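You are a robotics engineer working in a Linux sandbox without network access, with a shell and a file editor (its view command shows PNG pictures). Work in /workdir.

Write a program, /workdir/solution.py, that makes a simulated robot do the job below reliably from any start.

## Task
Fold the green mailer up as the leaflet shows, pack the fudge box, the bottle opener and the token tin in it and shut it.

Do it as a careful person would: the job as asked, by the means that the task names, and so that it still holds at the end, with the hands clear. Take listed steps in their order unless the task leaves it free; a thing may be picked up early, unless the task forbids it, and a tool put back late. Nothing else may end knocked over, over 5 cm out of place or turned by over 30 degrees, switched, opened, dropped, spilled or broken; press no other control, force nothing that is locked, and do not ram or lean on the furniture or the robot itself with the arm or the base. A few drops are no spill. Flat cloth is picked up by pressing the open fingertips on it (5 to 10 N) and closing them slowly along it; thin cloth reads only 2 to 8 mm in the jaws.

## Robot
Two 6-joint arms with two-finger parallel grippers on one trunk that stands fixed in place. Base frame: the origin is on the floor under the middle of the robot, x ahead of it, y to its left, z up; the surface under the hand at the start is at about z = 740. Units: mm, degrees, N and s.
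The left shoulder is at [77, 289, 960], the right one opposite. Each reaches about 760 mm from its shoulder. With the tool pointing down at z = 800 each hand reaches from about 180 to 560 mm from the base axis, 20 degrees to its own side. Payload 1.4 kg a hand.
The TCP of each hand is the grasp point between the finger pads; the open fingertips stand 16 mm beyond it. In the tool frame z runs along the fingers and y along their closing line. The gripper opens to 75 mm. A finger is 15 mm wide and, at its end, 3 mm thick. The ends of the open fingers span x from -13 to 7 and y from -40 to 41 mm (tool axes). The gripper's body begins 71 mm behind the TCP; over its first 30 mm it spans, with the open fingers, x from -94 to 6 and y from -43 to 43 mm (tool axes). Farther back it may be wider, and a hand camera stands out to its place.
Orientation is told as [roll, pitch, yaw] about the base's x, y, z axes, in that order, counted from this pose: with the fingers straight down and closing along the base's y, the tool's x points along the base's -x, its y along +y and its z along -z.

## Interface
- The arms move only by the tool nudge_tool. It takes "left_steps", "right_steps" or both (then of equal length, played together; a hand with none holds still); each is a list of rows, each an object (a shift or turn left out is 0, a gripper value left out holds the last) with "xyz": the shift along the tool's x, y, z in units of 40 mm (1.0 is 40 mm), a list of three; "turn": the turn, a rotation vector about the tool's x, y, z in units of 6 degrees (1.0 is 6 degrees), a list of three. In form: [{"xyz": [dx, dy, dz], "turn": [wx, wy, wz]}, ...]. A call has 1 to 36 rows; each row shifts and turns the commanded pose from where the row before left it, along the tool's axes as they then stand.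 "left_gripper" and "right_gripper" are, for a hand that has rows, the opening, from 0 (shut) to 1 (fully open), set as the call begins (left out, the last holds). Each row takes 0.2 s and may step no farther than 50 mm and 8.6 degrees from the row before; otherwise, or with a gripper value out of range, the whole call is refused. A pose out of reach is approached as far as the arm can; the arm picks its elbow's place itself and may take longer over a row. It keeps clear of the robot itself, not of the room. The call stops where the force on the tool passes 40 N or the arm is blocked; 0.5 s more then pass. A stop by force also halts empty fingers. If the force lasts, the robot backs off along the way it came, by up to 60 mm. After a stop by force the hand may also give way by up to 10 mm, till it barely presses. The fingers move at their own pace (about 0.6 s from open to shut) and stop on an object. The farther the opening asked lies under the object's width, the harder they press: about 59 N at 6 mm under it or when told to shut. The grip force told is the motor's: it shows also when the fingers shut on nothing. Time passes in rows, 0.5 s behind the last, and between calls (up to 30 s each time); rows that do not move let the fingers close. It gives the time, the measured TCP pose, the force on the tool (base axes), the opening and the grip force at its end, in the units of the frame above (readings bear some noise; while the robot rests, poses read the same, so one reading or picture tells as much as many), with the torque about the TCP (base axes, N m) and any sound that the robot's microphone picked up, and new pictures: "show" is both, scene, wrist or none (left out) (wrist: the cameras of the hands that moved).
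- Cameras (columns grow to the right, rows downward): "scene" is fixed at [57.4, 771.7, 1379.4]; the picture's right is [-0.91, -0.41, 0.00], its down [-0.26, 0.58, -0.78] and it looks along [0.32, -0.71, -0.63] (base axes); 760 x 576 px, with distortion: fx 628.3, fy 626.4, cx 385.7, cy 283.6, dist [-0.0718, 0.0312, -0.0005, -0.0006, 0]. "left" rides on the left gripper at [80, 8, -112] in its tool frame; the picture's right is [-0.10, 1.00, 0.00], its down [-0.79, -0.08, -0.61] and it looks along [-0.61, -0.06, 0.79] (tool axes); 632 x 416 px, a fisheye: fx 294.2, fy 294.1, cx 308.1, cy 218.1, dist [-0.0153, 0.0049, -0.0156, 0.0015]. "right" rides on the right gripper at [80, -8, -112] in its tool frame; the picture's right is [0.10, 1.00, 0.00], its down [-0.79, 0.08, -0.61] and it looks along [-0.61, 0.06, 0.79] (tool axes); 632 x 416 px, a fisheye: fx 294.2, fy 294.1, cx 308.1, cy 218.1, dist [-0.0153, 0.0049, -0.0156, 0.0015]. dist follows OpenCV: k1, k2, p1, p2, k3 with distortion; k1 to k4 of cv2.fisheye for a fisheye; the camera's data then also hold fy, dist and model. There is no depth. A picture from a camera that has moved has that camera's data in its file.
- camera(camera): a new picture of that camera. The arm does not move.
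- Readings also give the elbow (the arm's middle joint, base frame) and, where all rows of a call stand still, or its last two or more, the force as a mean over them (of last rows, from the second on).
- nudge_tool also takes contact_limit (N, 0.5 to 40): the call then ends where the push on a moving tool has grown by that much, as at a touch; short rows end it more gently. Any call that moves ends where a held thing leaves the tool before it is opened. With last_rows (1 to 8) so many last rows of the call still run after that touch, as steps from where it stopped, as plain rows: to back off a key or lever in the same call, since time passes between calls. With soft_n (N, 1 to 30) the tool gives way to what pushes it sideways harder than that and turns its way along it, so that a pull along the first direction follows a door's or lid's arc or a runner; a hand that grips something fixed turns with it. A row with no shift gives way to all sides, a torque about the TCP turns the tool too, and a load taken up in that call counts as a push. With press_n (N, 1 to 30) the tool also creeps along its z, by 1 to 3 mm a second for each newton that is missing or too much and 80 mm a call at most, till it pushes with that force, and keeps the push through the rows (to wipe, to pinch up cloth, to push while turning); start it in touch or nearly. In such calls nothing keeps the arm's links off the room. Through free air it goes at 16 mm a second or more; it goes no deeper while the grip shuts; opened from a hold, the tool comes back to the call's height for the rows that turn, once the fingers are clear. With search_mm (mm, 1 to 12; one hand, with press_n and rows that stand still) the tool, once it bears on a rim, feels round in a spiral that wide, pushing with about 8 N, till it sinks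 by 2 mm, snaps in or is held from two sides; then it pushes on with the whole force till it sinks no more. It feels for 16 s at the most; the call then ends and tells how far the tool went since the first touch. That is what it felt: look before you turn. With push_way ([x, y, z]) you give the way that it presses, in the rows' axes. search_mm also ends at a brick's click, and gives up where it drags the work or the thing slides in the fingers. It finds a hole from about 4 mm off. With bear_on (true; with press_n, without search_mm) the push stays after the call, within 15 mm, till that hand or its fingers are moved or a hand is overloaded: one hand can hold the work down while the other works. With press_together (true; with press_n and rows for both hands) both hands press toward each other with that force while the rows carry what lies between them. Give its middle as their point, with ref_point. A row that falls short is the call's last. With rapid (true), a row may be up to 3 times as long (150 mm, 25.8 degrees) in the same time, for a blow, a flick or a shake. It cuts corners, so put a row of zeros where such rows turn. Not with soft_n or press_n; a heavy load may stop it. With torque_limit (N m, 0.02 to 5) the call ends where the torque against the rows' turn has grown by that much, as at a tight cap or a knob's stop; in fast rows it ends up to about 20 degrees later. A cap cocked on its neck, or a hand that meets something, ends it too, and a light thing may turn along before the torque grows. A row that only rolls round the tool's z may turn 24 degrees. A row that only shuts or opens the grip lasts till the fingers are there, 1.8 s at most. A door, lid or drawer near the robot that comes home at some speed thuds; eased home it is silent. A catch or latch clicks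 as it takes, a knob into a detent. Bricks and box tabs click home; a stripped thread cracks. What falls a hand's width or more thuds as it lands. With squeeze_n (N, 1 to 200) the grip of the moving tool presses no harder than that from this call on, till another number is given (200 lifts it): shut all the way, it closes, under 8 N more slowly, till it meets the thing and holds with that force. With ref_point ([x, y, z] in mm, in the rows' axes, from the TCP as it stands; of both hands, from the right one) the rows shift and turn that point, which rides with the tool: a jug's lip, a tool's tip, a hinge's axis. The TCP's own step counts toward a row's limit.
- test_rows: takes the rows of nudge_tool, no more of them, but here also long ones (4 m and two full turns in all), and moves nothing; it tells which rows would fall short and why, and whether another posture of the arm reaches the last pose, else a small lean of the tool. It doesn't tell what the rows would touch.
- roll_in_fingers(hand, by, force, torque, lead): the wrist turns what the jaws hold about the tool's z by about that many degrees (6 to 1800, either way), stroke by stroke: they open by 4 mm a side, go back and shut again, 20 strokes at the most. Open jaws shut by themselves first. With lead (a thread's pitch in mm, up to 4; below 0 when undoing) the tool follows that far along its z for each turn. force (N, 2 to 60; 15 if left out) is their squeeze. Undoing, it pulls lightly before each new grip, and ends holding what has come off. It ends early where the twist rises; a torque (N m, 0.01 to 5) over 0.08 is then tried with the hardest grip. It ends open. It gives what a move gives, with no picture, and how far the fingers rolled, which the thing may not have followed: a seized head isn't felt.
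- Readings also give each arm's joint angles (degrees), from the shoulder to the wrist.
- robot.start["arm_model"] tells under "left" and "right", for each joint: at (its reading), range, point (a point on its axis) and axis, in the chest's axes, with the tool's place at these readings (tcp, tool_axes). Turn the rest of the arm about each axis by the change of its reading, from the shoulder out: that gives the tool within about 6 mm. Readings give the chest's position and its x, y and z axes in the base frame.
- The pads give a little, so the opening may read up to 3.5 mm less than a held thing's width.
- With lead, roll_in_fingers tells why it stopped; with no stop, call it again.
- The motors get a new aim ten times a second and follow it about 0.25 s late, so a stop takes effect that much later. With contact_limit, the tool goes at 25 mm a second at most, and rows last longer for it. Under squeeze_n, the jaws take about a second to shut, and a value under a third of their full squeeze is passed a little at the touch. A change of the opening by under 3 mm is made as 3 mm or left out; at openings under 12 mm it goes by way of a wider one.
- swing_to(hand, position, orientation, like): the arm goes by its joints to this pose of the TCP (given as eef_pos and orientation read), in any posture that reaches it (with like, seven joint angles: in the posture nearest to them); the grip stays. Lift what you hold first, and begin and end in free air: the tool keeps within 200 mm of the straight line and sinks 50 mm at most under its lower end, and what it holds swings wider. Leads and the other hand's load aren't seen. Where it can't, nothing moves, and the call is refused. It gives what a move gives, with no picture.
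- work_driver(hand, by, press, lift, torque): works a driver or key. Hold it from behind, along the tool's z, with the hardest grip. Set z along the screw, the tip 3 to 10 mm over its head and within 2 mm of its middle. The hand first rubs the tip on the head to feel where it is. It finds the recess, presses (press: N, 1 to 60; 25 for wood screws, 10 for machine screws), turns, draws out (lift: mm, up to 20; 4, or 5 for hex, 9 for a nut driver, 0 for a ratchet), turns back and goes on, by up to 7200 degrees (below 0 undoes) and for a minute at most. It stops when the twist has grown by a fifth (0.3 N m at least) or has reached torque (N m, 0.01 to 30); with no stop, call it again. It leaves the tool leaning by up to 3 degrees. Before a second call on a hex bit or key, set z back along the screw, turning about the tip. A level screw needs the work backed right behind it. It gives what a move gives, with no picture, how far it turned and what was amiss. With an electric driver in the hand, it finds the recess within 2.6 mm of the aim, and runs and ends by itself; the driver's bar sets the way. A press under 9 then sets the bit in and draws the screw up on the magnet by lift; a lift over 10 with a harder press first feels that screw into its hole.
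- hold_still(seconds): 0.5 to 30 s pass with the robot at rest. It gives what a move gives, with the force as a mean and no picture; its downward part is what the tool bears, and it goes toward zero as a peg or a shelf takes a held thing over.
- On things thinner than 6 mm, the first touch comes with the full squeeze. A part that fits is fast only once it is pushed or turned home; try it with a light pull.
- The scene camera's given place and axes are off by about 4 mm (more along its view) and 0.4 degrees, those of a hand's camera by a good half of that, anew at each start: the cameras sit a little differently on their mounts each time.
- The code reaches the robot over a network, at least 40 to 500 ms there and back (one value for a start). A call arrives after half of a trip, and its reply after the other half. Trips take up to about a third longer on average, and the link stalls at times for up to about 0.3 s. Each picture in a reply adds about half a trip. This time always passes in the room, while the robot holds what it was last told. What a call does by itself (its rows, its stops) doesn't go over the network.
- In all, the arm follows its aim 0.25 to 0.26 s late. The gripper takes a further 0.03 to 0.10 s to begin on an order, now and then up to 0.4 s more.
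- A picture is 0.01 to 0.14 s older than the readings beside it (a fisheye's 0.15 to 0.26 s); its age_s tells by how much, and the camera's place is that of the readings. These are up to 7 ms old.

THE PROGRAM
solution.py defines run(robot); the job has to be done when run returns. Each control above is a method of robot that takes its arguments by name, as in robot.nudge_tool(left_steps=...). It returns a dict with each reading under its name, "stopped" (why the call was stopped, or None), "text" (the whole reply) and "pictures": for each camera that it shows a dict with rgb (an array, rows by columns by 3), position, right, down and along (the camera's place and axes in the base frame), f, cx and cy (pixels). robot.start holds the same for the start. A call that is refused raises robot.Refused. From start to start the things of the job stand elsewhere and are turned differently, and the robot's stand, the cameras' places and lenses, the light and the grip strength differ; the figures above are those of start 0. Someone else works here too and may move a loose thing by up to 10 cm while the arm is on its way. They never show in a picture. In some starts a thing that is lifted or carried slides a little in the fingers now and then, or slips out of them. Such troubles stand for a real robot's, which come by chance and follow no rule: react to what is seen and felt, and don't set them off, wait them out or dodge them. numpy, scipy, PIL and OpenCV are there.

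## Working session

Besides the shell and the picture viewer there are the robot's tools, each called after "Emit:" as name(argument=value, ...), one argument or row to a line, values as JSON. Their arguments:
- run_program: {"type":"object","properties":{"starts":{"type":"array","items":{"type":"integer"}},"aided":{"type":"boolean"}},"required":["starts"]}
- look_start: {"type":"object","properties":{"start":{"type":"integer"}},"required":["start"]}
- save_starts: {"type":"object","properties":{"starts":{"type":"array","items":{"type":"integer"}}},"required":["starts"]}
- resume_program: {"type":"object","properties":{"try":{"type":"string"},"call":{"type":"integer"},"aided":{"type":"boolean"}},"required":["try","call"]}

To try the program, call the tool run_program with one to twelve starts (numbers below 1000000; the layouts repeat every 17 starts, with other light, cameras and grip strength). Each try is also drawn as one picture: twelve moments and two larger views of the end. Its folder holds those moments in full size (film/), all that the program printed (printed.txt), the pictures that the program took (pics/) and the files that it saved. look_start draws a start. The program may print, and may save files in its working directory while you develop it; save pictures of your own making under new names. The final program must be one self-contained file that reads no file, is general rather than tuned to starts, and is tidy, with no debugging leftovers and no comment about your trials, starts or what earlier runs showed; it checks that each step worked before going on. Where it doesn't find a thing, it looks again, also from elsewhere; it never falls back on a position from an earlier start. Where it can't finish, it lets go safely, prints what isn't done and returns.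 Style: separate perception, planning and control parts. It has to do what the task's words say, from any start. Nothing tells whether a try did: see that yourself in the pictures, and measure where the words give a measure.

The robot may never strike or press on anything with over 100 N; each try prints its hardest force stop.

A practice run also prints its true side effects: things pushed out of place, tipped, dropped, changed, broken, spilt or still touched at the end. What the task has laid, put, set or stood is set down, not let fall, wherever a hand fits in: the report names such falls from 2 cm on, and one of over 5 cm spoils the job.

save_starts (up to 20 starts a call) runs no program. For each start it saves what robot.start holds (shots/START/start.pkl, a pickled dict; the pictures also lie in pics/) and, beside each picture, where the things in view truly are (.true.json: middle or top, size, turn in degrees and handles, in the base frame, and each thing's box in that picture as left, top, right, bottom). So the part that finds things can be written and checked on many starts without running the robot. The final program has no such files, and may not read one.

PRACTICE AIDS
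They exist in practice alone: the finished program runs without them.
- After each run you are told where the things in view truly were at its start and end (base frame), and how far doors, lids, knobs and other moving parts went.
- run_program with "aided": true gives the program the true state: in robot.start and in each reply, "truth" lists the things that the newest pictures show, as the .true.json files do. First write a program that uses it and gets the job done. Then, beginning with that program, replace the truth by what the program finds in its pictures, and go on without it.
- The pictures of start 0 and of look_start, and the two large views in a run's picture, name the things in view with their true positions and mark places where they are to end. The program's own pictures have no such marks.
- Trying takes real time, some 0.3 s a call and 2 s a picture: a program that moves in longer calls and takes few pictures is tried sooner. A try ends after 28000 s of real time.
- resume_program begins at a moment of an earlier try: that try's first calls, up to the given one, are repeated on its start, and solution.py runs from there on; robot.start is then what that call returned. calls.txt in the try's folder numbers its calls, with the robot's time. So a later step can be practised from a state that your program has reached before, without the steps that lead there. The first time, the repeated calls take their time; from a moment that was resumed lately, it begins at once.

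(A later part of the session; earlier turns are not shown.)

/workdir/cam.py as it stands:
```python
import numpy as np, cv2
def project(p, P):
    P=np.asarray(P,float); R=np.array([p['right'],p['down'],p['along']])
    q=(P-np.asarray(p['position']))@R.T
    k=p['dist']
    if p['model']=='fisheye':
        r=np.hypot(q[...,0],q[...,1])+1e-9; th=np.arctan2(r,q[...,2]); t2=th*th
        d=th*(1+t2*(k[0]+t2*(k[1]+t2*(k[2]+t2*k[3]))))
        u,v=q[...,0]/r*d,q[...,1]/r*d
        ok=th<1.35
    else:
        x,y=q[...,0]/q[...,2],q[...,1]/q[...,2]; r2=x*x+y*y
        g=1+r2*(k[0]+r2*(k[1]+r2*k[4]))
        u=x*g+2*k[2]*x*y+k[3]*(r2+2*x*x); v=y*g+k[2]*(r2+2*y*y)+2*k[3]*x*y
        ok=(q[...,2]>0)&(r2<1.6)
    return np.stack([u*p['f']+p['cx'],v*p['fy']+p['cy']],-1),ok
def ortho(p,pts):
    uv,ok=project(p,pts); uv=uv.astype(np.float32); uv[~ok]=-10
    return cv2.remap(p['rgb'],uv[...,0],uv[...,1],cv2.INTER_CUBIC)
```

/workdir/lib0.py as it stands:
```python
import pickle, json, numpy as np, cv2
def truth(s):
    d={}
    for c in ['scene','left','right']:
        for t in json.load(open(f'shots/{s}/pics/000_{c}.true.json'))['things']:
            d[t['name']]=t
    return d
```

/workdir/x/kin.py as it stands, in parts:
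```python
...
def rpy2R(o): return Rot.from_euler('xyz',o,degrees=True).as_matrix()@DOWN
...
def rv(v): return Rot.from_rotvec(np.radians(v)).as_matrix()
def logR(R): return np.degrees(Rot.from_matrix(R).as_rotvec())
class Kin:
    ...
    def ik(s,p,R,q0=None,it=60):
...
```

```bash
cd /workdir/runs/002_start1; ls . pics film; cut -c1-400 printed.txt | head -70; head -c 1500 calls.txt
```

```text
.:
calls.txt
film
film.png
pics
printed.txt
solution.py

film:
00_0s.png
01_3s.png
02_8s.png
03_8s.png
04_14s.png
05_19s.png
06_24s.png
07_26s.png
08_28s.png
09_28s.png
10_30s.png
11_30s.png

pics:
000_left.json
000_left.png
000_right.json
000_right.png
000_scene.json
000_scene.png
002_left.json
002_left.png
002_scene.json
002_scene.png
016_left.json
016_left.png
017_left.json
017_left.png
018_left.json
018_left.png
020_left.json
020_left.png
021_right.json
021_right.png
021_scene.json
021_scene.png
022_right.json
022_right.png
022_scene.json
022_scene.png
023_left.json
023_left.png
023_scene.json
023_scene.png
024_right.json
024_right.png
025_left.json
025_left.png
025_scene.json
025_scene.png
026_right.json
026_right.png
['Refused', 'start']
right cmd [ 380. -300.  950.] [0, 0, 0] got [379.1, -299.5, 952.9] [0.1, -0.8, -1.5] [-5.4, 0.3, -2.6] 2.0 None
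t: 2.0
left_eef_pos: [352.5, 175.0, 952.3]
left_orientation: [-0.7, 0.0, -0.3]
left_wrist_force: [-0.1, 0.1, 0.5]
left_ft_torque: [-0.01, -0.01, 0.0]
left_gripper_width: 75.0
left_grip_force: 0.0
left_joint angles: [20.1, 19.1, 0.0, 88.5, 72.2, 89.4, 19.9]
left_elbow: [160.0, 262.9, 1209.2]
right_eef_pos: [379.1, -299.5, 952.9]
right_orientation: [0.1, -0.8, -1.5]
right_wrist_force: [-5.4, 0.3, -2.6]
right_ft_torque: [0.07, -0.05, -0.08]
right_gripper_width: 75.0
right_grip_force: 0.1
right_joint angles: [-0.1, 19.5, 0.0, 87.8, 72.0, 90.0, 1.4]
right_elbow: [168.0, -299.8, 1209.0]
right joints allow a turn about the tool's z of: [120.0, -120.0]
chest position: [0.0, -0.1, 959.9]
chest axes: [[1.0, 0.0, 0.0], [0.0, 1.0, 0.0], [0.0, 0.0, 1.0]]
['stopped', 'text', 't', 'left_eef_pos', 'left_orientation', 'left_wrist_force', 'left_ft_torque', 'left_gripper_width', 'left_grip_force', 'left_joint angles', 'left_elbow', 'right_eef_pos', 'right_orientation', 'right_wrist_force', 'right_ft_torque', 'right_gripper_width', 'right_grip_force', 'right_joint angles', 'right_elbow', "right joints allow a turn about the tool's z of", 'chest position'
left cmd [400. 200. 900.] [0, 0, 0] got [390.9, 199.4, 901.9] [-0.2, 1.2, 0.6] [-6.5, 1.4, -1.3] 3.2 None
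t: 3.2
left_eef_pos: [390.9, 199.4, 901.9]
left_orientation: [-0.2, 1.2, 0.6]
left_wrist_force: [-6.5, 1.4, -1.3]
left_ft_torque: [-0.05, 0.12, 0.07]
left_gripper_width: 75.0
left_grip_force: 0.0
left_joint angles: [14.8, 28.4, 0.0, 87.1, 65.7, 89.5, 15.3]
left_elbow: [201.0, 263.0, 1191.9]
right_eef_pos: [378.0, -301.4, 952.5]
right_orientation: [0.0, -0.4, -0.3]
right_wrist_force: [-5.6, -0.4, -2.4]
right_ft_torque: [-0.01, -0.01, -0.01]
right_gripper_width: 75.0
right_grip_force: 0.0
right_joint angles: [-0.3, 19.6, 0.0, 87.7, 72.3, 90.0, 0.0]
right_elbow: [168.9, -301.0, 1208.9]
left joints allow a turn about the tool's z of: [140.0, -100.0]
chest position: [0.0, -0.1, 959.9]
chest axes: [[1.0, 0.0, 0.0], [0.0, 1.0, 0.0], [0.0, 0.0, 1.0]]
[{'name': 'green mailer', 'centre': [428.0, 87.0, 741.0], 'size': [196.0, 118.0, 3.0], 'yaw': -89.0, 'tilt': 0, 'foot_top_z': [740.0, 743.0]}, {'name': 'fudge box', 'centre': [593.0, 320.0, 748.0], 'size': [100.0, 48.0, 17.0], 'yaw': -144.0, 'tilt': 0, 'foot_top_z': [740.0, 757.0]}, {'name': 'green mailer inside', 'top': [432.0, 87.0, 743.0], 'size': [152.0, 91.0], 'yaw': -89.0}, {'name': 'bottle 
left cmd [400. 200. 900.] [0, 0, 0] got [393.6, 199.1, 901.6] [-0.3, 0.5, 0.1] [-6.7, 1.1, -0.9] 4.3 None
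left cmd [400. 200. 900.] [0, 0, 0] got [393.7, 199.1, 901.6] [-0.4, 0.5, 0.1] [-7.5, 0.4, -0.5] 5.3 None
left cmd [400. 200. 900.] [0, 0, 0] got [393.8, 199.2, 901.6] [-0.4, 0.5, 0.2] [-7.1, 0.9, -1.6] 6.3 None
left cmd [402. 200. 900.] [0, 0, 0] got [395.7, 198.8, 902.5] [-0.4, 0.3, 0.1] [-8.7, 1.2, -0.6] 7.2 None
left cmd [404. 200. 900.] [0, 0, 0] got [399.1, 198.0, 902.7] [-0.5, 0.0, 0.1] [-7.4, 1.8, -1.3] 8.2 None
left cmd [406. 200. 900.] [0, 0, 0] got [401.5, 197.4, 902.4] [-0.5, -0.2, 0.1] [-7.8, 1.0, -1.8] 9.2 None
left cmd [408. 200. 900.] [0, 0, 0] got [405.3, 196.9, 903.0] [-0.6, -0.6, 0.0] [-8.0, 1.6, -1.3] 10.2 None
left cmd [408. 200. 902.] [0, 0, 0] got [404.9, 196.9, 904.2] [-0.6, -0.4, 0.0] [-7.2, 1.7, -2.0] 11.2 None
left cmd [408. 200. 904.] [0, 0, 0] got [404.3, 197.2, 904.5] [-0.5, -0.3, 0.0] [-7.6, 1.3, -1.7] 12.2 None
left cmd [408. 200. 906.] [0, 0, 0] got [405.6, 196.7, 907.6] [-0.6, -0.5, 0.0] [-7.4, 1.8, -1.7] 13.2 None
left cmd [408. 200. 908.] [0, 0, 0] got [405.6, 198.0, 909.0] [-0.6, -0.3, 0.0] [-7.9, 1.7, -1.6] 14.2 None
left cmd [400. 200. 830.] [0, 0, 0] got [397.6, 198.3, 839.9] [-0.4, 0.5, -0.2] [0.1, 0.2, 1.7] 15.3 None
left cmd [400. 200. 830.] [0, -30, 0] got [389.4, 203.0, 822.4] [0.3, -26.0, -0.6] [3.5, -0.4, -0.8] 17.0 None
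left cmd [400. 200. 830.] [0, 25, 0] got [409.5, 197.7, 827.7] [0.4, 20.9, 0.3] [-7.0, 0.2, 0.3] 19.2 None
left cmd [400.  80. 830.] [0, 0, 0] got [395.0, 80.0, 822.9] [-0.1, 2.3, -1.0] [8.0, -4.4, -0.5] 20.9 None
right cmd [ 400. -120.  860.] [0, 0, 90] got [391.6, -124.4, 862.6] [1.0, 0.3, 87.6] [-5.5, -3.7, -1.4] 24.2 None
right cmd [ 400. -100.  820.] [30, 0, 90] got [401.6, -102.1, 830.5] [22.3, 0.1, 90.1] [-9.7, -3.8, 0.3] 25.9 None
left cmd [400.  80. 830.] [0, 0, -90] got [395.0, 84.2, 822.7] [-0.1, 1.5, -16.2] [-4.2, 2.7, -2.1] 27.7 None
left cmd [400.  80. 830.] [0, 0, -45] got [395.4, 79.1, 822.8] [1.2, 1.3, 25.5] [6.7, -4.1, -1.4] 30.0 None
left hand would fall short: row 1 (row 1: joint 4 at its end (1 is at the shoulder); short by 257.0 mm and 0.0 degrees; no clear posture reaches the last pose from here)
1 2.0 s nudge_tool
2 3.2 s nudge_tool
3 4.3 s nudge_tool
4 5.3 s nudge_tool
5 6.3 s nudge_tool
6 7.2 s nudge_tool
7 8.2 s nudge_tool
8 9.2 s nudge_tool
9 10.2 s nudge_tool
10 11.2 s nudge_tool
11 12.2 s nudge_tool
12 13.2 s nudge_tool
13 14.2 s nudge_tool
14 15.3 s nudge_tool
15 17.0 s nudge_tool
16 19.2 s nudge_tool
17 20.9 s nudge_tool
18 24.2 s nudge_tool
19 25.9 s nudge_tool
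20 27.7 s nudge_tool
21 27.9 s camera
22 30.0 s nudge_tool
23 30.2 s camera
24 30.3 s test_rows
```

View /workdir/runs/002_start1/film.png

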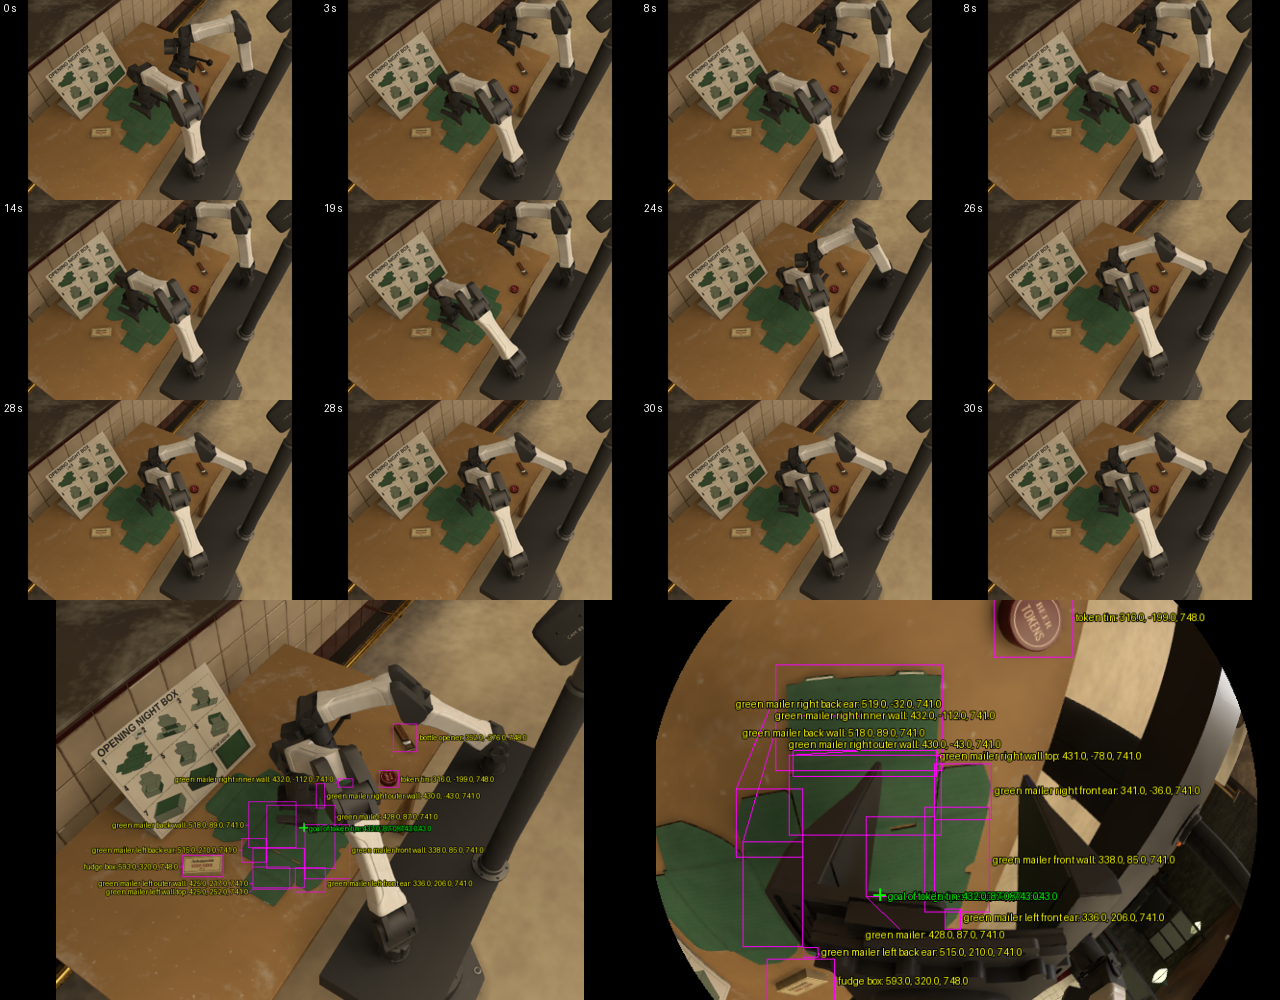

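```bash
cd /workdir; cat > mont.py <<'E'
import sys,cv2,numpy as np
def mont(files,cols,scale=1,out='/workdir/pics/a.png',labels=None):
    ims=[]
    for i,f in enumerate(files):
        im=cv2.imread(f) if isinstance(f,str) else f.copy()
        im=cv2.resize(im,None,fx=scale,fy=scale,interpolation=cv2.INTER_CUBIC if scale>1 else cv2.INTER_AREA)
        t=labels[i] if labels else (f.split('/')[-1][:-4] if isinstance(f,str) else '')
        cv2.putText(im,t,(4,16),0,.55,(0,255,255),1);ims.append(im)
    h=max(i.shape[0] for i in ims);w=max(i.shape[1] for i in ims)
    ims=[np.pad(i,((0,h-i.shape[0]),(0,w-i.shape[1]),(0,0))) for i in ims]
    while len(ims)%cols: ims.append(ims[0]*0)
    cv2.imwrite(out,np.vstack([np.hstack(ims[i:i+cols]) for i in range(0,len(ims),cols)]))
if __name__=='__main__': mont(sys.argv[3:],int(sys.argv[1]),float(sys.argv[2]))
E
cd runs/002_start1/pics; python3 /workdir/mont.py 2 1.3 016_left.png 020_left.png 021_right.png 026_right.png
```

```text
(no output)
```

View /workdir/pics/a.png

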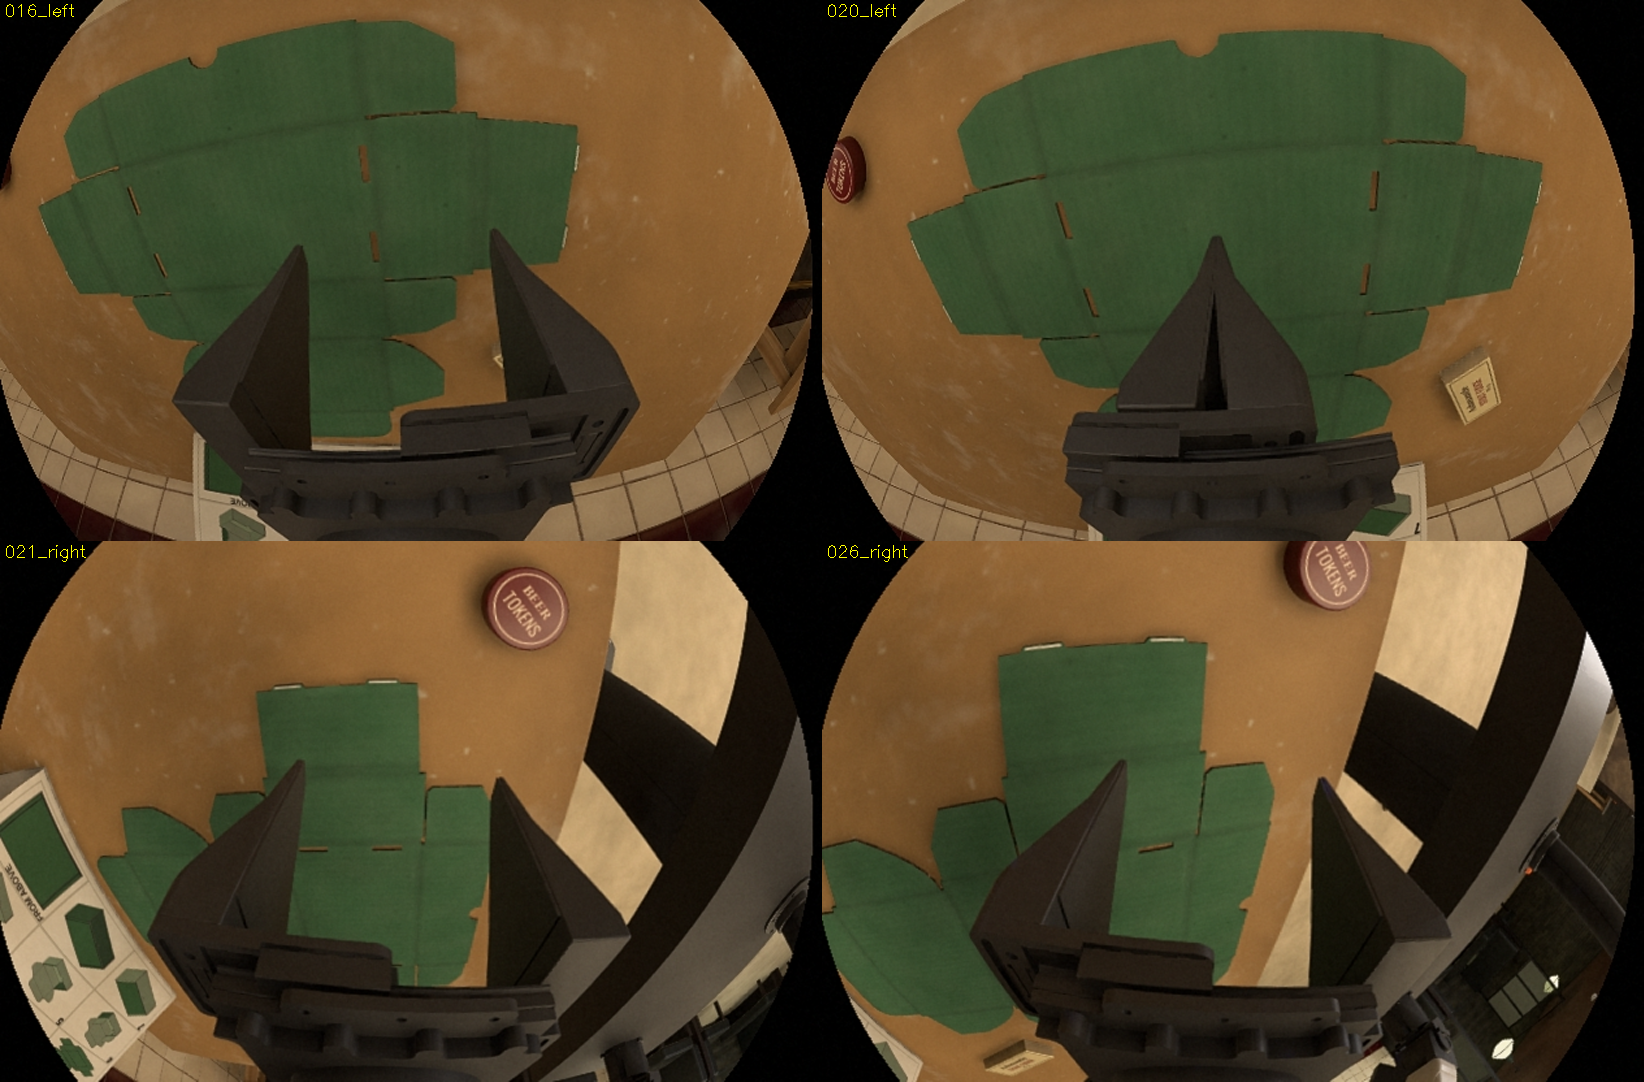

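```bash
cd /workdir; python3 -c "
from lib0 import *
from cam import *
from mont import mont
import sys; sys.path.insert(0,'x')
from kin import *
ims=[]
for s in [0,7,9,10,8,6]:
    st=pickle.load(open(f'shots/{s}/start.pkl','rb')); p=st['pictures']['scene']
    c=np.array(st['left_eef_pos'])+[10,0,70]
    u,v=project(p,c)[0].astype(int)
    im=np.pad(p['rgb'][...,::-1],((200,200),(200,200),(0,0)))[v+60:v+340,u+60:u+340]
    ims.append((255*(im/255.)**.55).astype(np.uint8))
mont(ims,3,2)
"
```

```text
(no output)
```

View /workdir/pics/a.png

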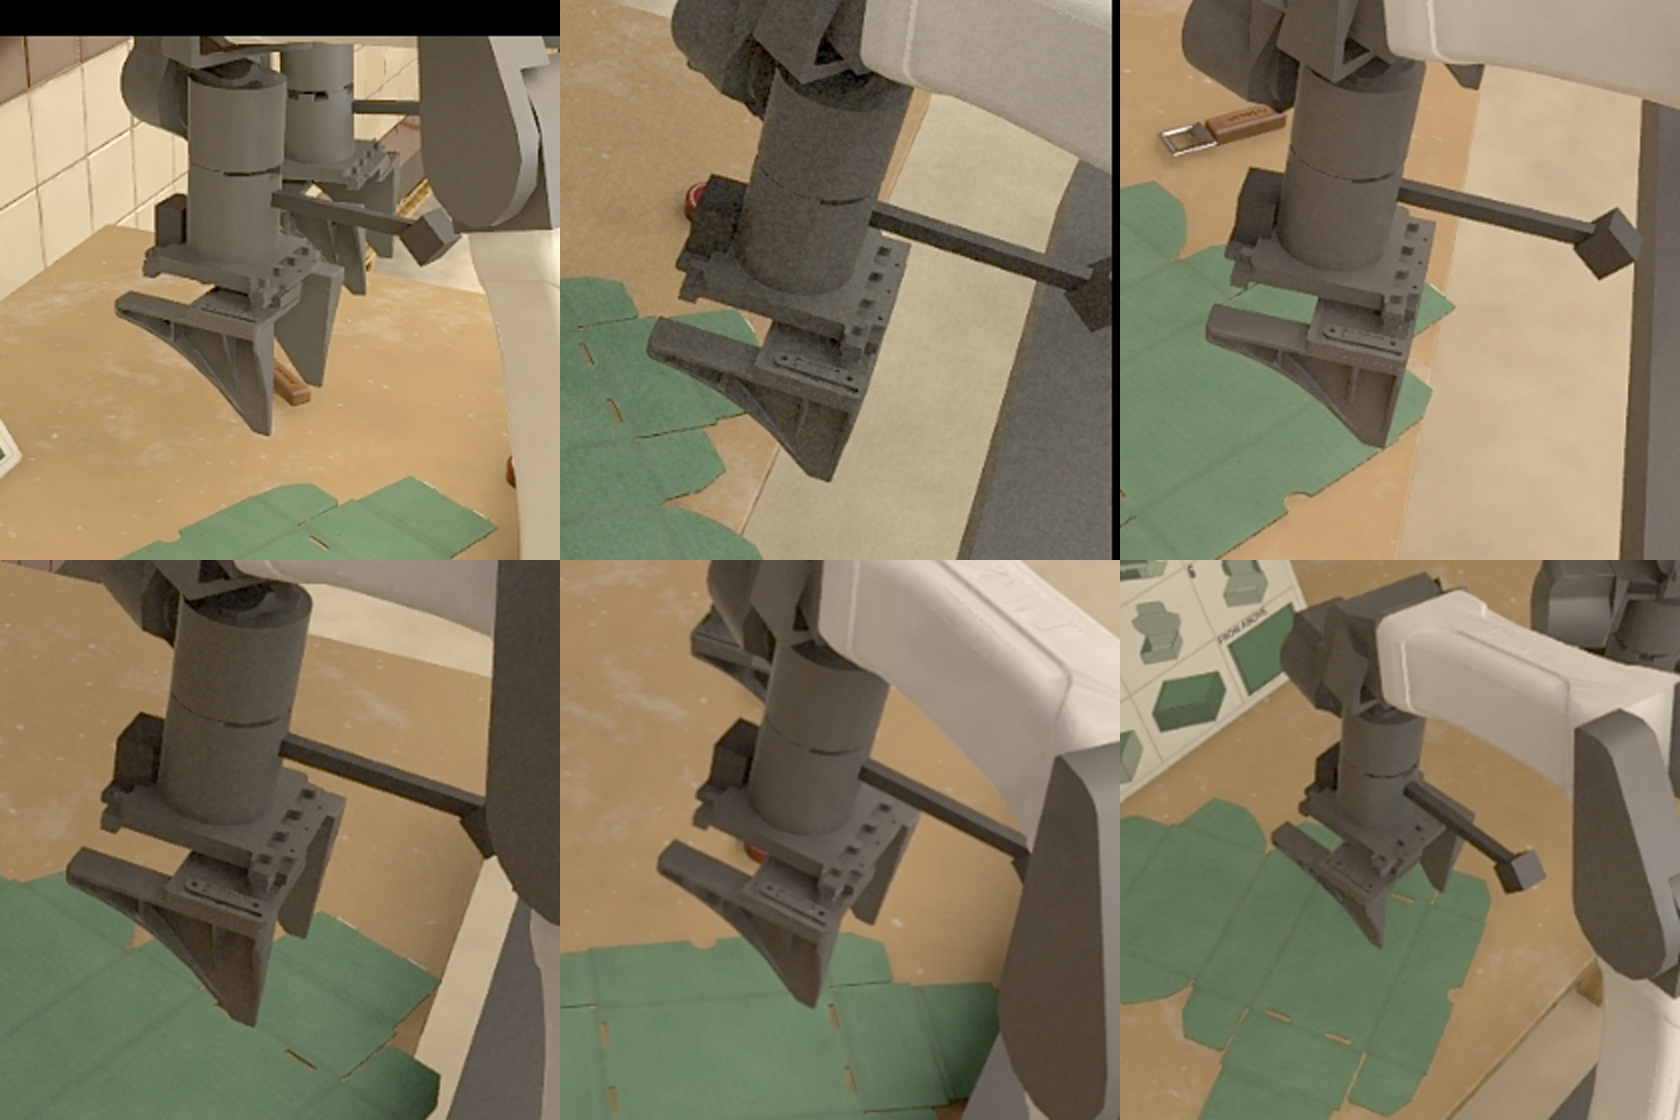

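```bash
cd /workdir; cat >> cam.py <<'E'
import json
from scipy.optimize import least_squares
from scipy.spatial.transform import Rotation as Rot
def load(f):
    p=json.load(open(f[:-4]+'.json')); p['rgb']=cv2.imread(f)[...,::-1].copy(); return p
def withpose(p,x):
    q=dict(p); R=Rot.from_rotvec(x[3:6]).as_matrix()
    q['position']=np.array(p['position'])+x[:3]
    for k in('right','down','along'): q[k]=R@np.array(p[k])
    return q
def toframe(p,c,yaw):
    R=Rot.from_euler('z',-yaw,degrees=True).as_matrix(); q=dict(p)
    q['position']=R@(np.array(p['position'])-c)
    for k in('right','down','along'): q[k]=R@np.array(p[k])
    return q
E
python3 -c "
from cam import *
p=toframe(load('runs/002_start1/pics/020_left.png'),np.array([428,87,740]),-89)
uv=(np.array([[1476,146],[947,207],[1446,304],[1024,336],[1383,35],[1023,74]])-[822,0])/1.3
P=np.array([[-168,-59,3],[168,-59,3],[-168,59,3],[168,59,3],[-95,-122,3],[95,-122,3]])
r=least_squares(lambda x:(project(withpose(p,x),P)[0]-uv).ravel(),np.zeros(6));print(r.x,r.fun)
q=withpose(p,r.x)
Y,X=np.meshgrid(np.arange(200,-140,-.333),np.arange(-260,260,.333),indexing='ij')
im=ortho(q,np.stack([X,Y,0*X+3],-1))[...,::-1].copy()
im=(255*(im/255.)**.7).astype(np.uint8)
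for x in range(-240,260,20): cv2.line(im,((x+260)*3,0),((x+260)*3,12),(255,255,255),1);cv2.putText(im,str(x),((x+260)*3-12,26),0,.4,(255,255,255))
for y in range(-120,200,20): cv2.line(im,(0,(200-y)*3),(12,(200-y)*3),(255,255,255),1);cv2.putText(im,str(y),(14,(200-y)*3+4),0,.4,(255,255,255))
cv2.imwrite('pics/a.png',im)
"
```

```text
[-1.68666311 -9.62638944  2.38521514  0.01047594  0.03891856  0.03625454] [ 2.72645622  2.40754278  5.41653185 -2.49096104  0.42073418 -4.89692087
 -5.78096073  2.26074973 -0.64704678  0.6167741  -1.88155619  1.91398973]
```

View /workdir/pics/a.png

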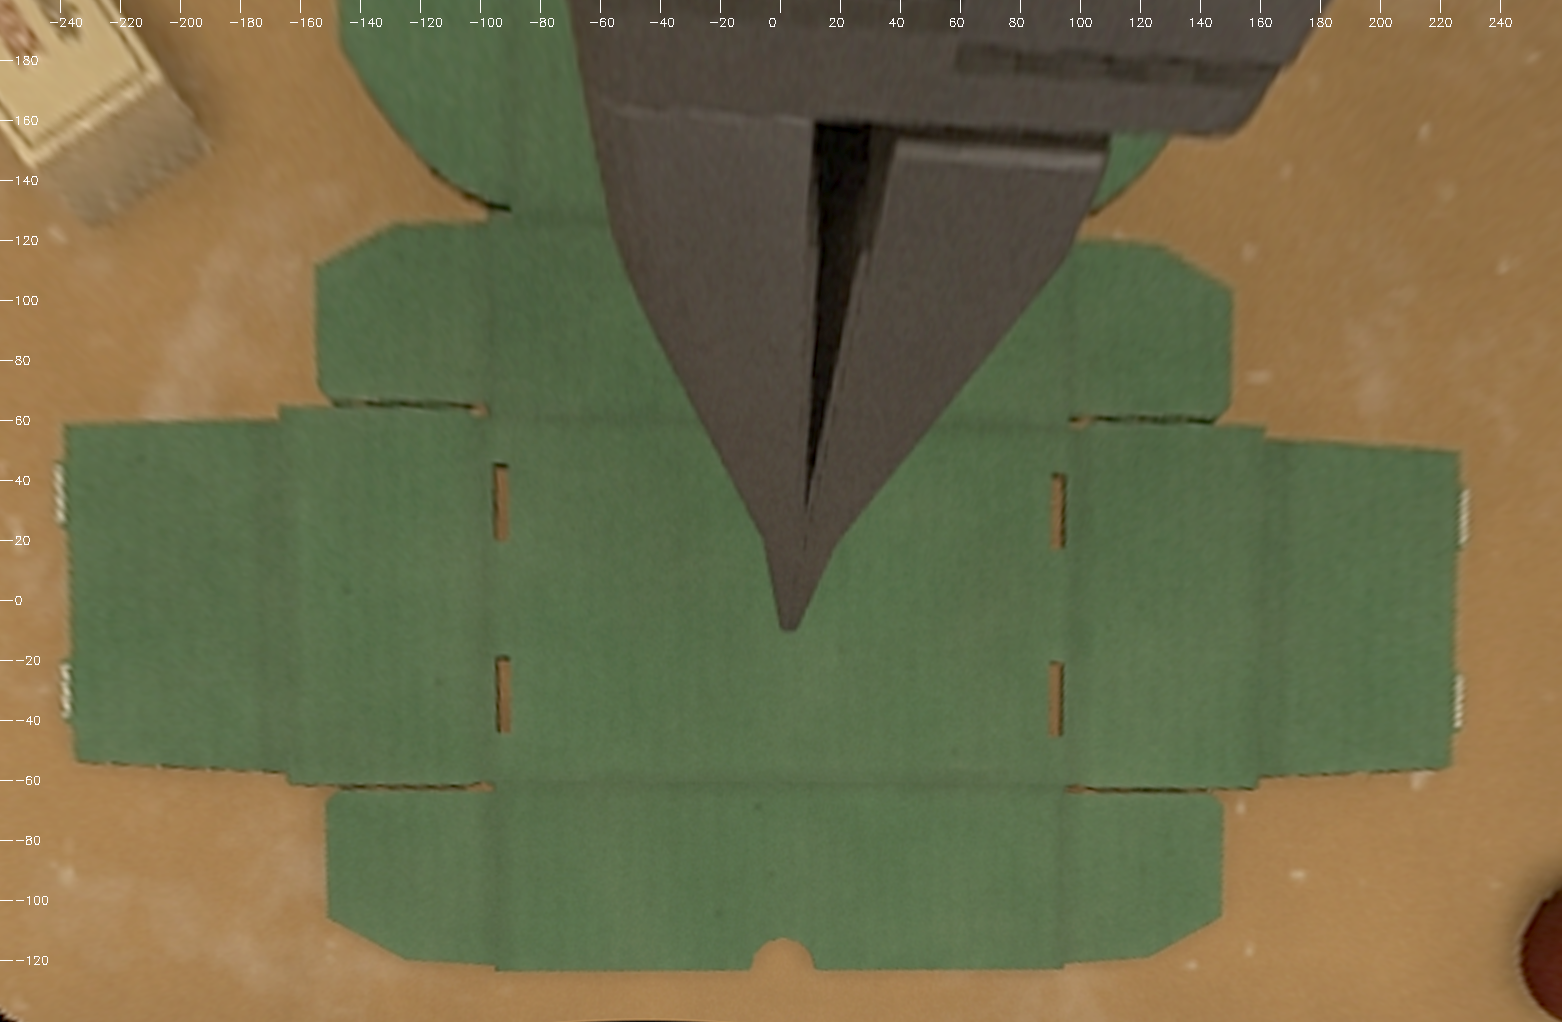

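```bash
cd /workdir; cat > x/base.py <<'E'
import pickle, json
LOG=open('log.txt','w')
def log(*a):
    print(*[np.round(x,1).tolist() if isinstance(x,np.ndarray) else (round(x,2) if isinstance(x,float) else x) for x in a],file=LOG,flush=True)
def rows_path(p,R,poses):
    out=[]
    for pn,Rn in poses:
        out.append({'xyz':[float(v) for v in R.T@(pn-p)/40],'turn':[float(v) for v in logR(R.T@Rn)/6]});p,R=pn,Rn
    return out
def interp(p0,R0,p1,R1,n):
    w=logR(R0.T@R1)
    return [(p0+(p1-p0)*i/n,R0@rv(w*i/n)) for i in range(1,n+1)]
def pose(r,h): return np.array(r[h+'_eef_pos']),rpy2R(r[h+'_orientation'])
E
cat > x/e2.py <<'E'
def run(robot):
    r=robot.start
    cmd={h:pose(r,h) for h in('left','right')}
    D=[]
    kin={h:Kin(r['arm_model'][h]) for h in cmd}
    def go(h,p,o,n=None,**k):
        p=np.array(p,float);R=rpy2R(o)
        n=n or int(max(1,np.linalg.norm(p-cmd[h][0])/30,np.linalg.norm(logR(R@cmd[h][1].T))/7))+1
        r=robot.nudge_tool(**{h+'_steps':rows_path(*cmd[h],interp(*cmd[h],p,R,n)+[(p,R)]*3)},**k);cmd[h]=(p,R)
        log(h,'cmd',p,o,'got',r.get(h+'_eef_pos'),r.get(h+'_orientation'),r.get(h+'_wrist_force'),r['t'],r['stopped'],[l for l in r['text'].split('\n') if 'short' in l])
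        if 'show' in k: D.append((h,p,R,r))
        return r
    rng=np.random.default_rng(0)
    go('right',[300,-450,980],[0,0,0],right_gripper=0)
    go('left',[300,450,980],[0,0,0],left_gripper=0)
    for h,sg in(('left',1),('right',-1)):
        n=0;q=kin[h].at
        while n<24:
            p=[rng.uniform(330,560),rng.uniform(-80,170)*sg,rng.uniform(800,920)]
            o=[rng.uniform(-35,35),rng.uniform(-35,25),rng.uniform(-70,70)-sg*35]
            q1,e=kin[h].ik(np.array(p),rpy2R(o),q)
            if e>1 or np.any(q1<kin[h].lim[:,0]+8) or np.any(q1>kin[h].lim[:,1]-8): continue
            q=q1;n+=1
            go(h,p,o,show='wrist')
        go(h,[300,450*sg,980],[0,0,0])
    pickle.dump((robot.start,D),open('d.pkl','wb'))
E
cat x/kin.py x/base.py x/e2.py > solution.py
python3 -c "
from cam import *
p=toframe(load('shots/16/pics/000_scene.png'),np.array([448,8,740]),-94)
Y,X=np.meshgrid(np.arange(320,100,-.333),np.arange(-200,200,.333),indexing='ij')
im=ortho(p,np.stack([X,Y,0*X+3],-1))[...,::-1].copy()
im=(255*(im/255.)**.7).astype(np.uint8)
for x in range(-180,200,20): cv2.line(im,((x+200)*3,0),((x+200)*3,12),(255,255,255),1);cv2.putText(im,str(x),((x+200)*3-12,26),0,.4,(255,255,255))
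for y in range(100,320,20): cv2.line(im,(0,(320-y)*3),(12,(320-y)*3),(255,255,255),1);cv2.putText(im,str(y),(14,(320-y)*3+4),0,.4,(255,255,255))
cv2.imwrite('pics/a.png',im)
"
```

```text
(no output)
```

View /workdir/pics/a.png

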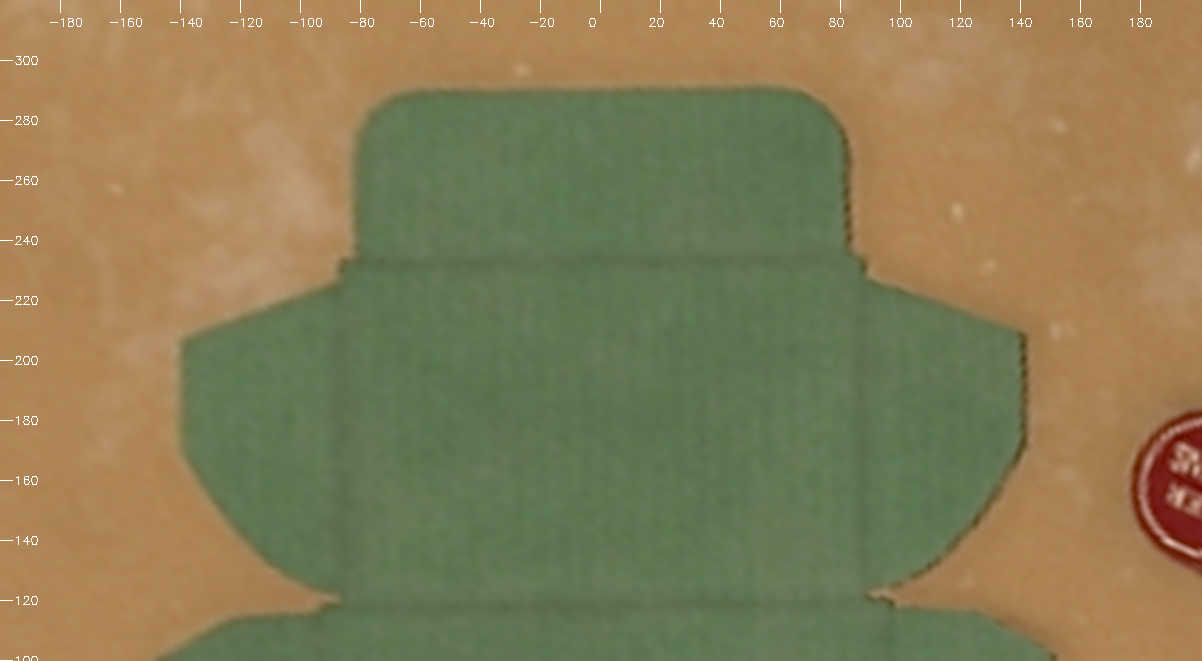

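Emit:
run_program(
  starts=[16],
)

```text
start 16: the program ran to its end; ended at 185 s after 52 calls; force stops 0; side effects: none; picture: runs/003_start16/film.png
truly, at the start (base frame, mm): green mailer middle [448.0, 8.0, 741.0], turned -94.0 degrees; fudge box middle [599.0, 433.0, 748.0], turned 173.0 degrees; green mailer inside top [452.0, 7.0, 743.0], turned -94.0 degrees; bottle opener middle [699.0, -274.0, 748.0], turned -14.0 degrees; token tin middle [587.0, -212.0, 748.0], turned 62.0 degrees; green mailer left front ear middle [367.0, 134.0, 741.0], turned to -0.0 degrees (shut 90.0, open 0.0); green mailer front wall middle [358.0, 13.0, 741.0], turned to -0.0 degrees (shut 90.0, open 0.0); green mailer left outer wall middle [456.0, 137.0, 741.0], turned to -0.0 degrees (shut 90.0, open 0.0); green mailer left wall top middle [459.0, 172.0, 741.0], turned to 0.0 degrees (shut 90.0, open 0.0); green mailer right front ear middle [351.0, -108.0, 741.0], turned to -0.0 degrees (shut 90.0, open 0.0); green mailer left inner wall middle [461.0, 206.0, 741.0], turned to 0.0 degrees (shut 90.0, open 0.0); green mailer left back ear middle [545.0, 123.0, 741.0], turned to 0.0 degrees (shut 90.0, open 0.0); green mailer right outer wall middle [440.0, -122.0, 741.0], turned to -0.0 degrees (shut 90.0, open 0.0); green mailer back wall middle [538.0, 2.0, 741.0], turned to -0.0 degrees (shut 90.0, open 0.0); green mailer right wall top middle [437.0, -157.0, 741.0], turned to 0.0 degrees (shut 90.0, open 0.0); green mailer right inner wall middle [435.0, -191.0, 741.0], turned to 0.0 degrees (shut 90.0, open 0.0)
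truly, at the end (base frame, mm): green mailer middle [448.0, 8.0, 741.0], turned -94.0 degrees; fudge box middle [599.0, 433.0, 748.0], turned 173.0 degrees; green mailer inside top [452.0, 7.0, 743.0], turned -94.0 degrees; bottle opener middle [699.0, -274.0, 748.0], turned -14.0 degrees; token tin middle [587.0, -212.0, 748.0], turned 62.0 degrees; green mailer left inner wall middle [461.0, 206.0, 741.0], turned to 0.0 degrees (shut 90.0, open 0.0); green mailer right inner wall middle [435.0, -191.0, 741.0], turned to 0.0 degrees (shut 90.0, open 0.0); green mailer left wall top middle [459.0, 172.0, 741.0], turned to 0.0 degrees (shut 90.0, open 0.0); green mailer left front ear middle [367.0, 134.0, 741.0], turned to -0.0 degrees (shut 90.0, open 0.0); green mailer right wall top middle [437.0, -157.0, 741.0], turned to 0.0 degrees (shut 90.0, open 0.0); green mailer right front ear middle [351.0, -108.0, 741.0], turned to -0.0 degrees (shut 90.0, open 0.0); green mailer left outer wall middle [456.0, 137.0, 741.0], turned to -0.0 degrees (shut 90.0, open 0.0); green mailer right outer wall middle [440.0, -122.0, 741.0], turned to -0.0 degrees (shut 90.0, open 0.0)
truly, parts that move: green mailer left front ear turns from 90 (shut) to 0 (open) degrees: -0 at the start, -0 to -0 on the way, -0 at the end; green mailer front wall turns from 90 (shut) to 0 (open) degrees: -0 at the start, -0 to -0 on the way, -0 at the end; green mailer left outer wall turns from 90 (shut) to 0 (open) degrees: -0 at the start, -0 to -0 on the way, -0 at the end; green mailer left wall top turns from 90 (shut) to 0 (open) degrees: 0 at the start, 0 to 0 on the way, 0 at the end; green mailer right front ear turns from 90 (shut) to 0 (open) degrees: -0 at the start, -0 to -0 on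 the way, -0 at the end; green mailer left inner wall turns from 90 (shut) to 0 (open) degrees: 0 at the start, 0 to 0 on the way, 0 at the end; green mailer left back ear turns from 90 (shut) to 0 (open) degrees: 0 at the start, 0 to 0 on the way, 0 at the end; green mailer right outer wall turns from 90 (shut) to 0 (open) degrees: -0 at the start, -0 to -0 on the way, -0 at the end
```

```bash
cd /workdir; cat > fit0.py <<'E'
from cam import *
import pickle,sys
from scipy.ndimage import map_coordinates, gaussian_filter
sys.path.insert(0,'x')
from kin import *
HALF=np.array([(0,-122),(95,-122),(95,-120),(125,-119),(148.5,-104),(148.5,-66),(145,-62),(148,-59.5),(161.3,-59.5),(161.3,-55.5),(229,-53),(229,53),(161.3,55.5),(161.3,59.5),(148,59.5),(145,62),(148.5,66),(148.5,104),(125,119),(95,120),(87,125),(100,128),(113,135),(126,150),(141,175),(141,212),(87,231),(83,237),(82,275),(78,287),(65,294.5),(0,294.5)],float)
def samples(H,step=4):
    P=[];N=[];I=[];T=[]
    for i in range(len(H)-1):
        a,b=H[i],H[i+1];L=np.linalg.norm(b-a)
        if L<11: continue
        n=np.array([(b-a)[1],-(b-a)[0]])/L
        for t in np.linspace(3/L,1-3/L,max(2,int(L/step))):
            p=a+t*(b-a)
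            if p[1]<-110 and p[0]<13: continue
            if p[0]>220 and 18<abs(p[1])<44: continue
            for sg in(1,-1): P.append([p[0]*sg,p[1],2.6]);N.append([n[0]*sg,n[1],0]);I.append(i);T.append(t)
    return np.array(P),np.array(N),np.array(I),np.array(T)
def measure(p,chan,lum,P,N,w):
    uv,ok=project(p,P);uv2,_=project(p,P+np.cross(N,[0,0,1]))
    t=uv2-uv;t/=np.linalg.norm(t,axis=1)[:,None];n=np.c_[t[:,1],-t[:,0]]
    n*=np.sign(((project(p,P+N)[0]-uv)*n).sum(1))[:,None]
    s=np.arange(-w-4,w+4.1,.5);g=uv[:,None]+s[None,:,None]*n[:,None]
    v=map_coordinates(chan,[g[...,1],g[...,0]],order=1,cval=np.nan);l=map_coordinates(lum,[g[...,1],g[...,0]],order=1)
    d=np.nan_to_num(v[:,6:-10]-v[:,10:-6]);k=d.argmax(1);i=np.arange(len(P));k=np.clip(k,1,d.shape[1]-2)
    a,b,c=d[i,k-1],d[i,k],d[i,k+1];off=s[k+8]+.5*np.clip(.5*(a-c)/(a-2*b+c-1e-6),-1,1)
    ok&=(v[i,k+2]>8)&(v[i,k+15]<-20)&(l[i,k+15]>l[i,k+2])
    return uv+off[:,None]*n,n,ok
def fitpose(p,P,N,x=None):
    im=p['rgb'].astype(np.float32);chan=gaussian_filter(im[...,1]-im[...,0],.7);lum=im[...,0]
    x=np.zeros(6) if x is None else x
    for w in(35,25,12,6,3,3):
        m,n,ok=measure(withpose(p,x),chan,lum,P,N,w)
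        f=lambda x:np.r_[((project(withpose(p,x),P[ok])[0]-m[ok])*n[ok]).sum(1),x[:3]/30,x[3:]/.15]
        r=least_squares(f,x,loss='cauchy',f_scale=w/5,x_scale=[1,1,1,.005,.005,.005]);x=r.x
    return x,m,n,ok,r.fun[:-6]
if __name__=='__main__':
    st,D=pickle.load(open('runs/003_start16/d.pkl','rb'))
    P,N,I,T=samples(HALF);H=HALF.copy()
    ps=[toframe(r['pictures'][h],np.array([448,7.6,740]),-93.6) for h,_,_,r in D];xs=[None]*len(ps)
    for it in range(3):
        A=[];b=[];rm=[]
        for j,p in enumerate(ps):
            x,m,n,ok,res=fitpose(p,P,N,xs[j]);xs[j]=x;q=withpose(p,x);rm.append((ok.sum(),np.median(abs(res))))
            sc=((project(q,P+N)[0]-project(q,P)[0])*n).sum(1)[ok]
            for e,s_,i,t,nn,pp in zip(res,sc,I[ok],T[ok],N[ok],P[ok]):
                if abs(e)>2.5 or s_<.5: continue
                row=np.zeros((len(H),2));nn=nn[:2]*[np.sign(pp[0]),1];row[i]=(1-t)*nn*s_;row[i+1]=t*nn*s_;A.append(row.ravel());b.append(-e)
        A=np.array(A);d=np.linalg.solve(A.T@A+3*np.eye(A.shape[1]),A.T@b).reshape(-1,2);H+=d;H[0,0]=H[-1,0]=0
        P,N,I,T=samples(H);print(np.round(np.median(rm,0),2),np.round(np.max(rm,0),2),np.min(rm,0))
    print(np.round(H,1).tolist())
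    np.set_printoptions(precision=1,suppress=True,linewidth=200)
    pickle.dump((H,ps,xs),open('fit0.pkl','wb'))
    for j,x in enumerate(xs):
        if j%3==0:print(D[j][0],x[:3],np.degrees(x[3:]),rm[j][0],round(rm[j][1],2))
E
time python3 fit0.py
```

```text
[2.505e+02 2.500e-01] [314.     0.33] [1.62000000e+02 1.26039319e-01]
[2.495e+02 1.200e-01] [3.11e+02 2.00e-01] [1.61000000e+02 7.82588415e-02]
[2.495e+02 1.000e-01] [3.11e+02 1.50e-01] [1.61000000e+02 6.69780705e-02]
[[0.0, -121.8], [95.0, -121.8], [95.0, -119.9], [124.3, -117.8], [149.4, -104.0], [149.5, -66.0], [145.0, -62.0], [148.0, -60.7], [161.3, -60.8], [161.4, -56.9], [228.6, -53.5], [228.7, 53.3], [161.3, 56.3], [161.3, 60.3], [148.0, 60.3], [145.0, 62.0], [149.6, 66.0], [149.6, 104.2], [124.5, 118.2], [95.0, 119.9], [87.1, 124.7], [99.9, 127.3], [112.5, 135.5], [126.3, 150.2], [140.8, 172.9], [140.7, 211.8], [86.9, 230.8], [82.5, 237.0], [82.2, 274.6], [77.0, 286.9], [65.1, 294.4], [0.0, 294.4]]
left [-10.3   7.8   0.5] [-4.8  2.3 -0.5] 161 0.15
left [-17.8   8.2   2.7] [-4.7  3.8 -0.4] 202 0.12
left [-18.    5.1  -0.1] [-4.2  4.1 -1.1] 249 0.11
left [-14.1   4.3   1.4] [-4.4  3.4 -0.2] 238 0.08
left [-16.7   7.6  -0.9] [-4.5  3.9 -0.4] 260 0.1
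left [-6.6  0.1  0.3] [-5.2  1.5 -0.7] 269 0.11
left [-19.3   4.8  -7.6] [-3.9  4.6 -0.9] 253 0.09
left [-17.8  14.1   1. ] [-3.2  5.3 -0.4] 241 0.09
right [-0.8 -7.  -0.9] [ 2.   1.8 -0.1] 289 0.08
right [ 2.1 -5.4  0.7] [ 1.4  1.6 -0.2] 185 0.09
right [-2.3 -8.3 -1.3] [ 2.   1.9 -0.2] 262 0.08
right [ 1.1 -2.7  5. ] [ 2.4  2.3 -0.4] 177 0.1
right [-2.4 -7.  -1.2] [ 2.2  1.7 -0. ] 213 0.11
right [-2.8 -6.2 -2.4] [ 2.   2.2 -0.5] 273 0.09
right [-0.5 -5.9  1.5] [ 1.7  1.5 -0.8] 252 0.15
right [ 0.7 -6.  -4. ] [ 2.   1.8 -0.4] 218 0.07
real	0m11.606s
user	0m11.565s
sys	0m0.329s
```

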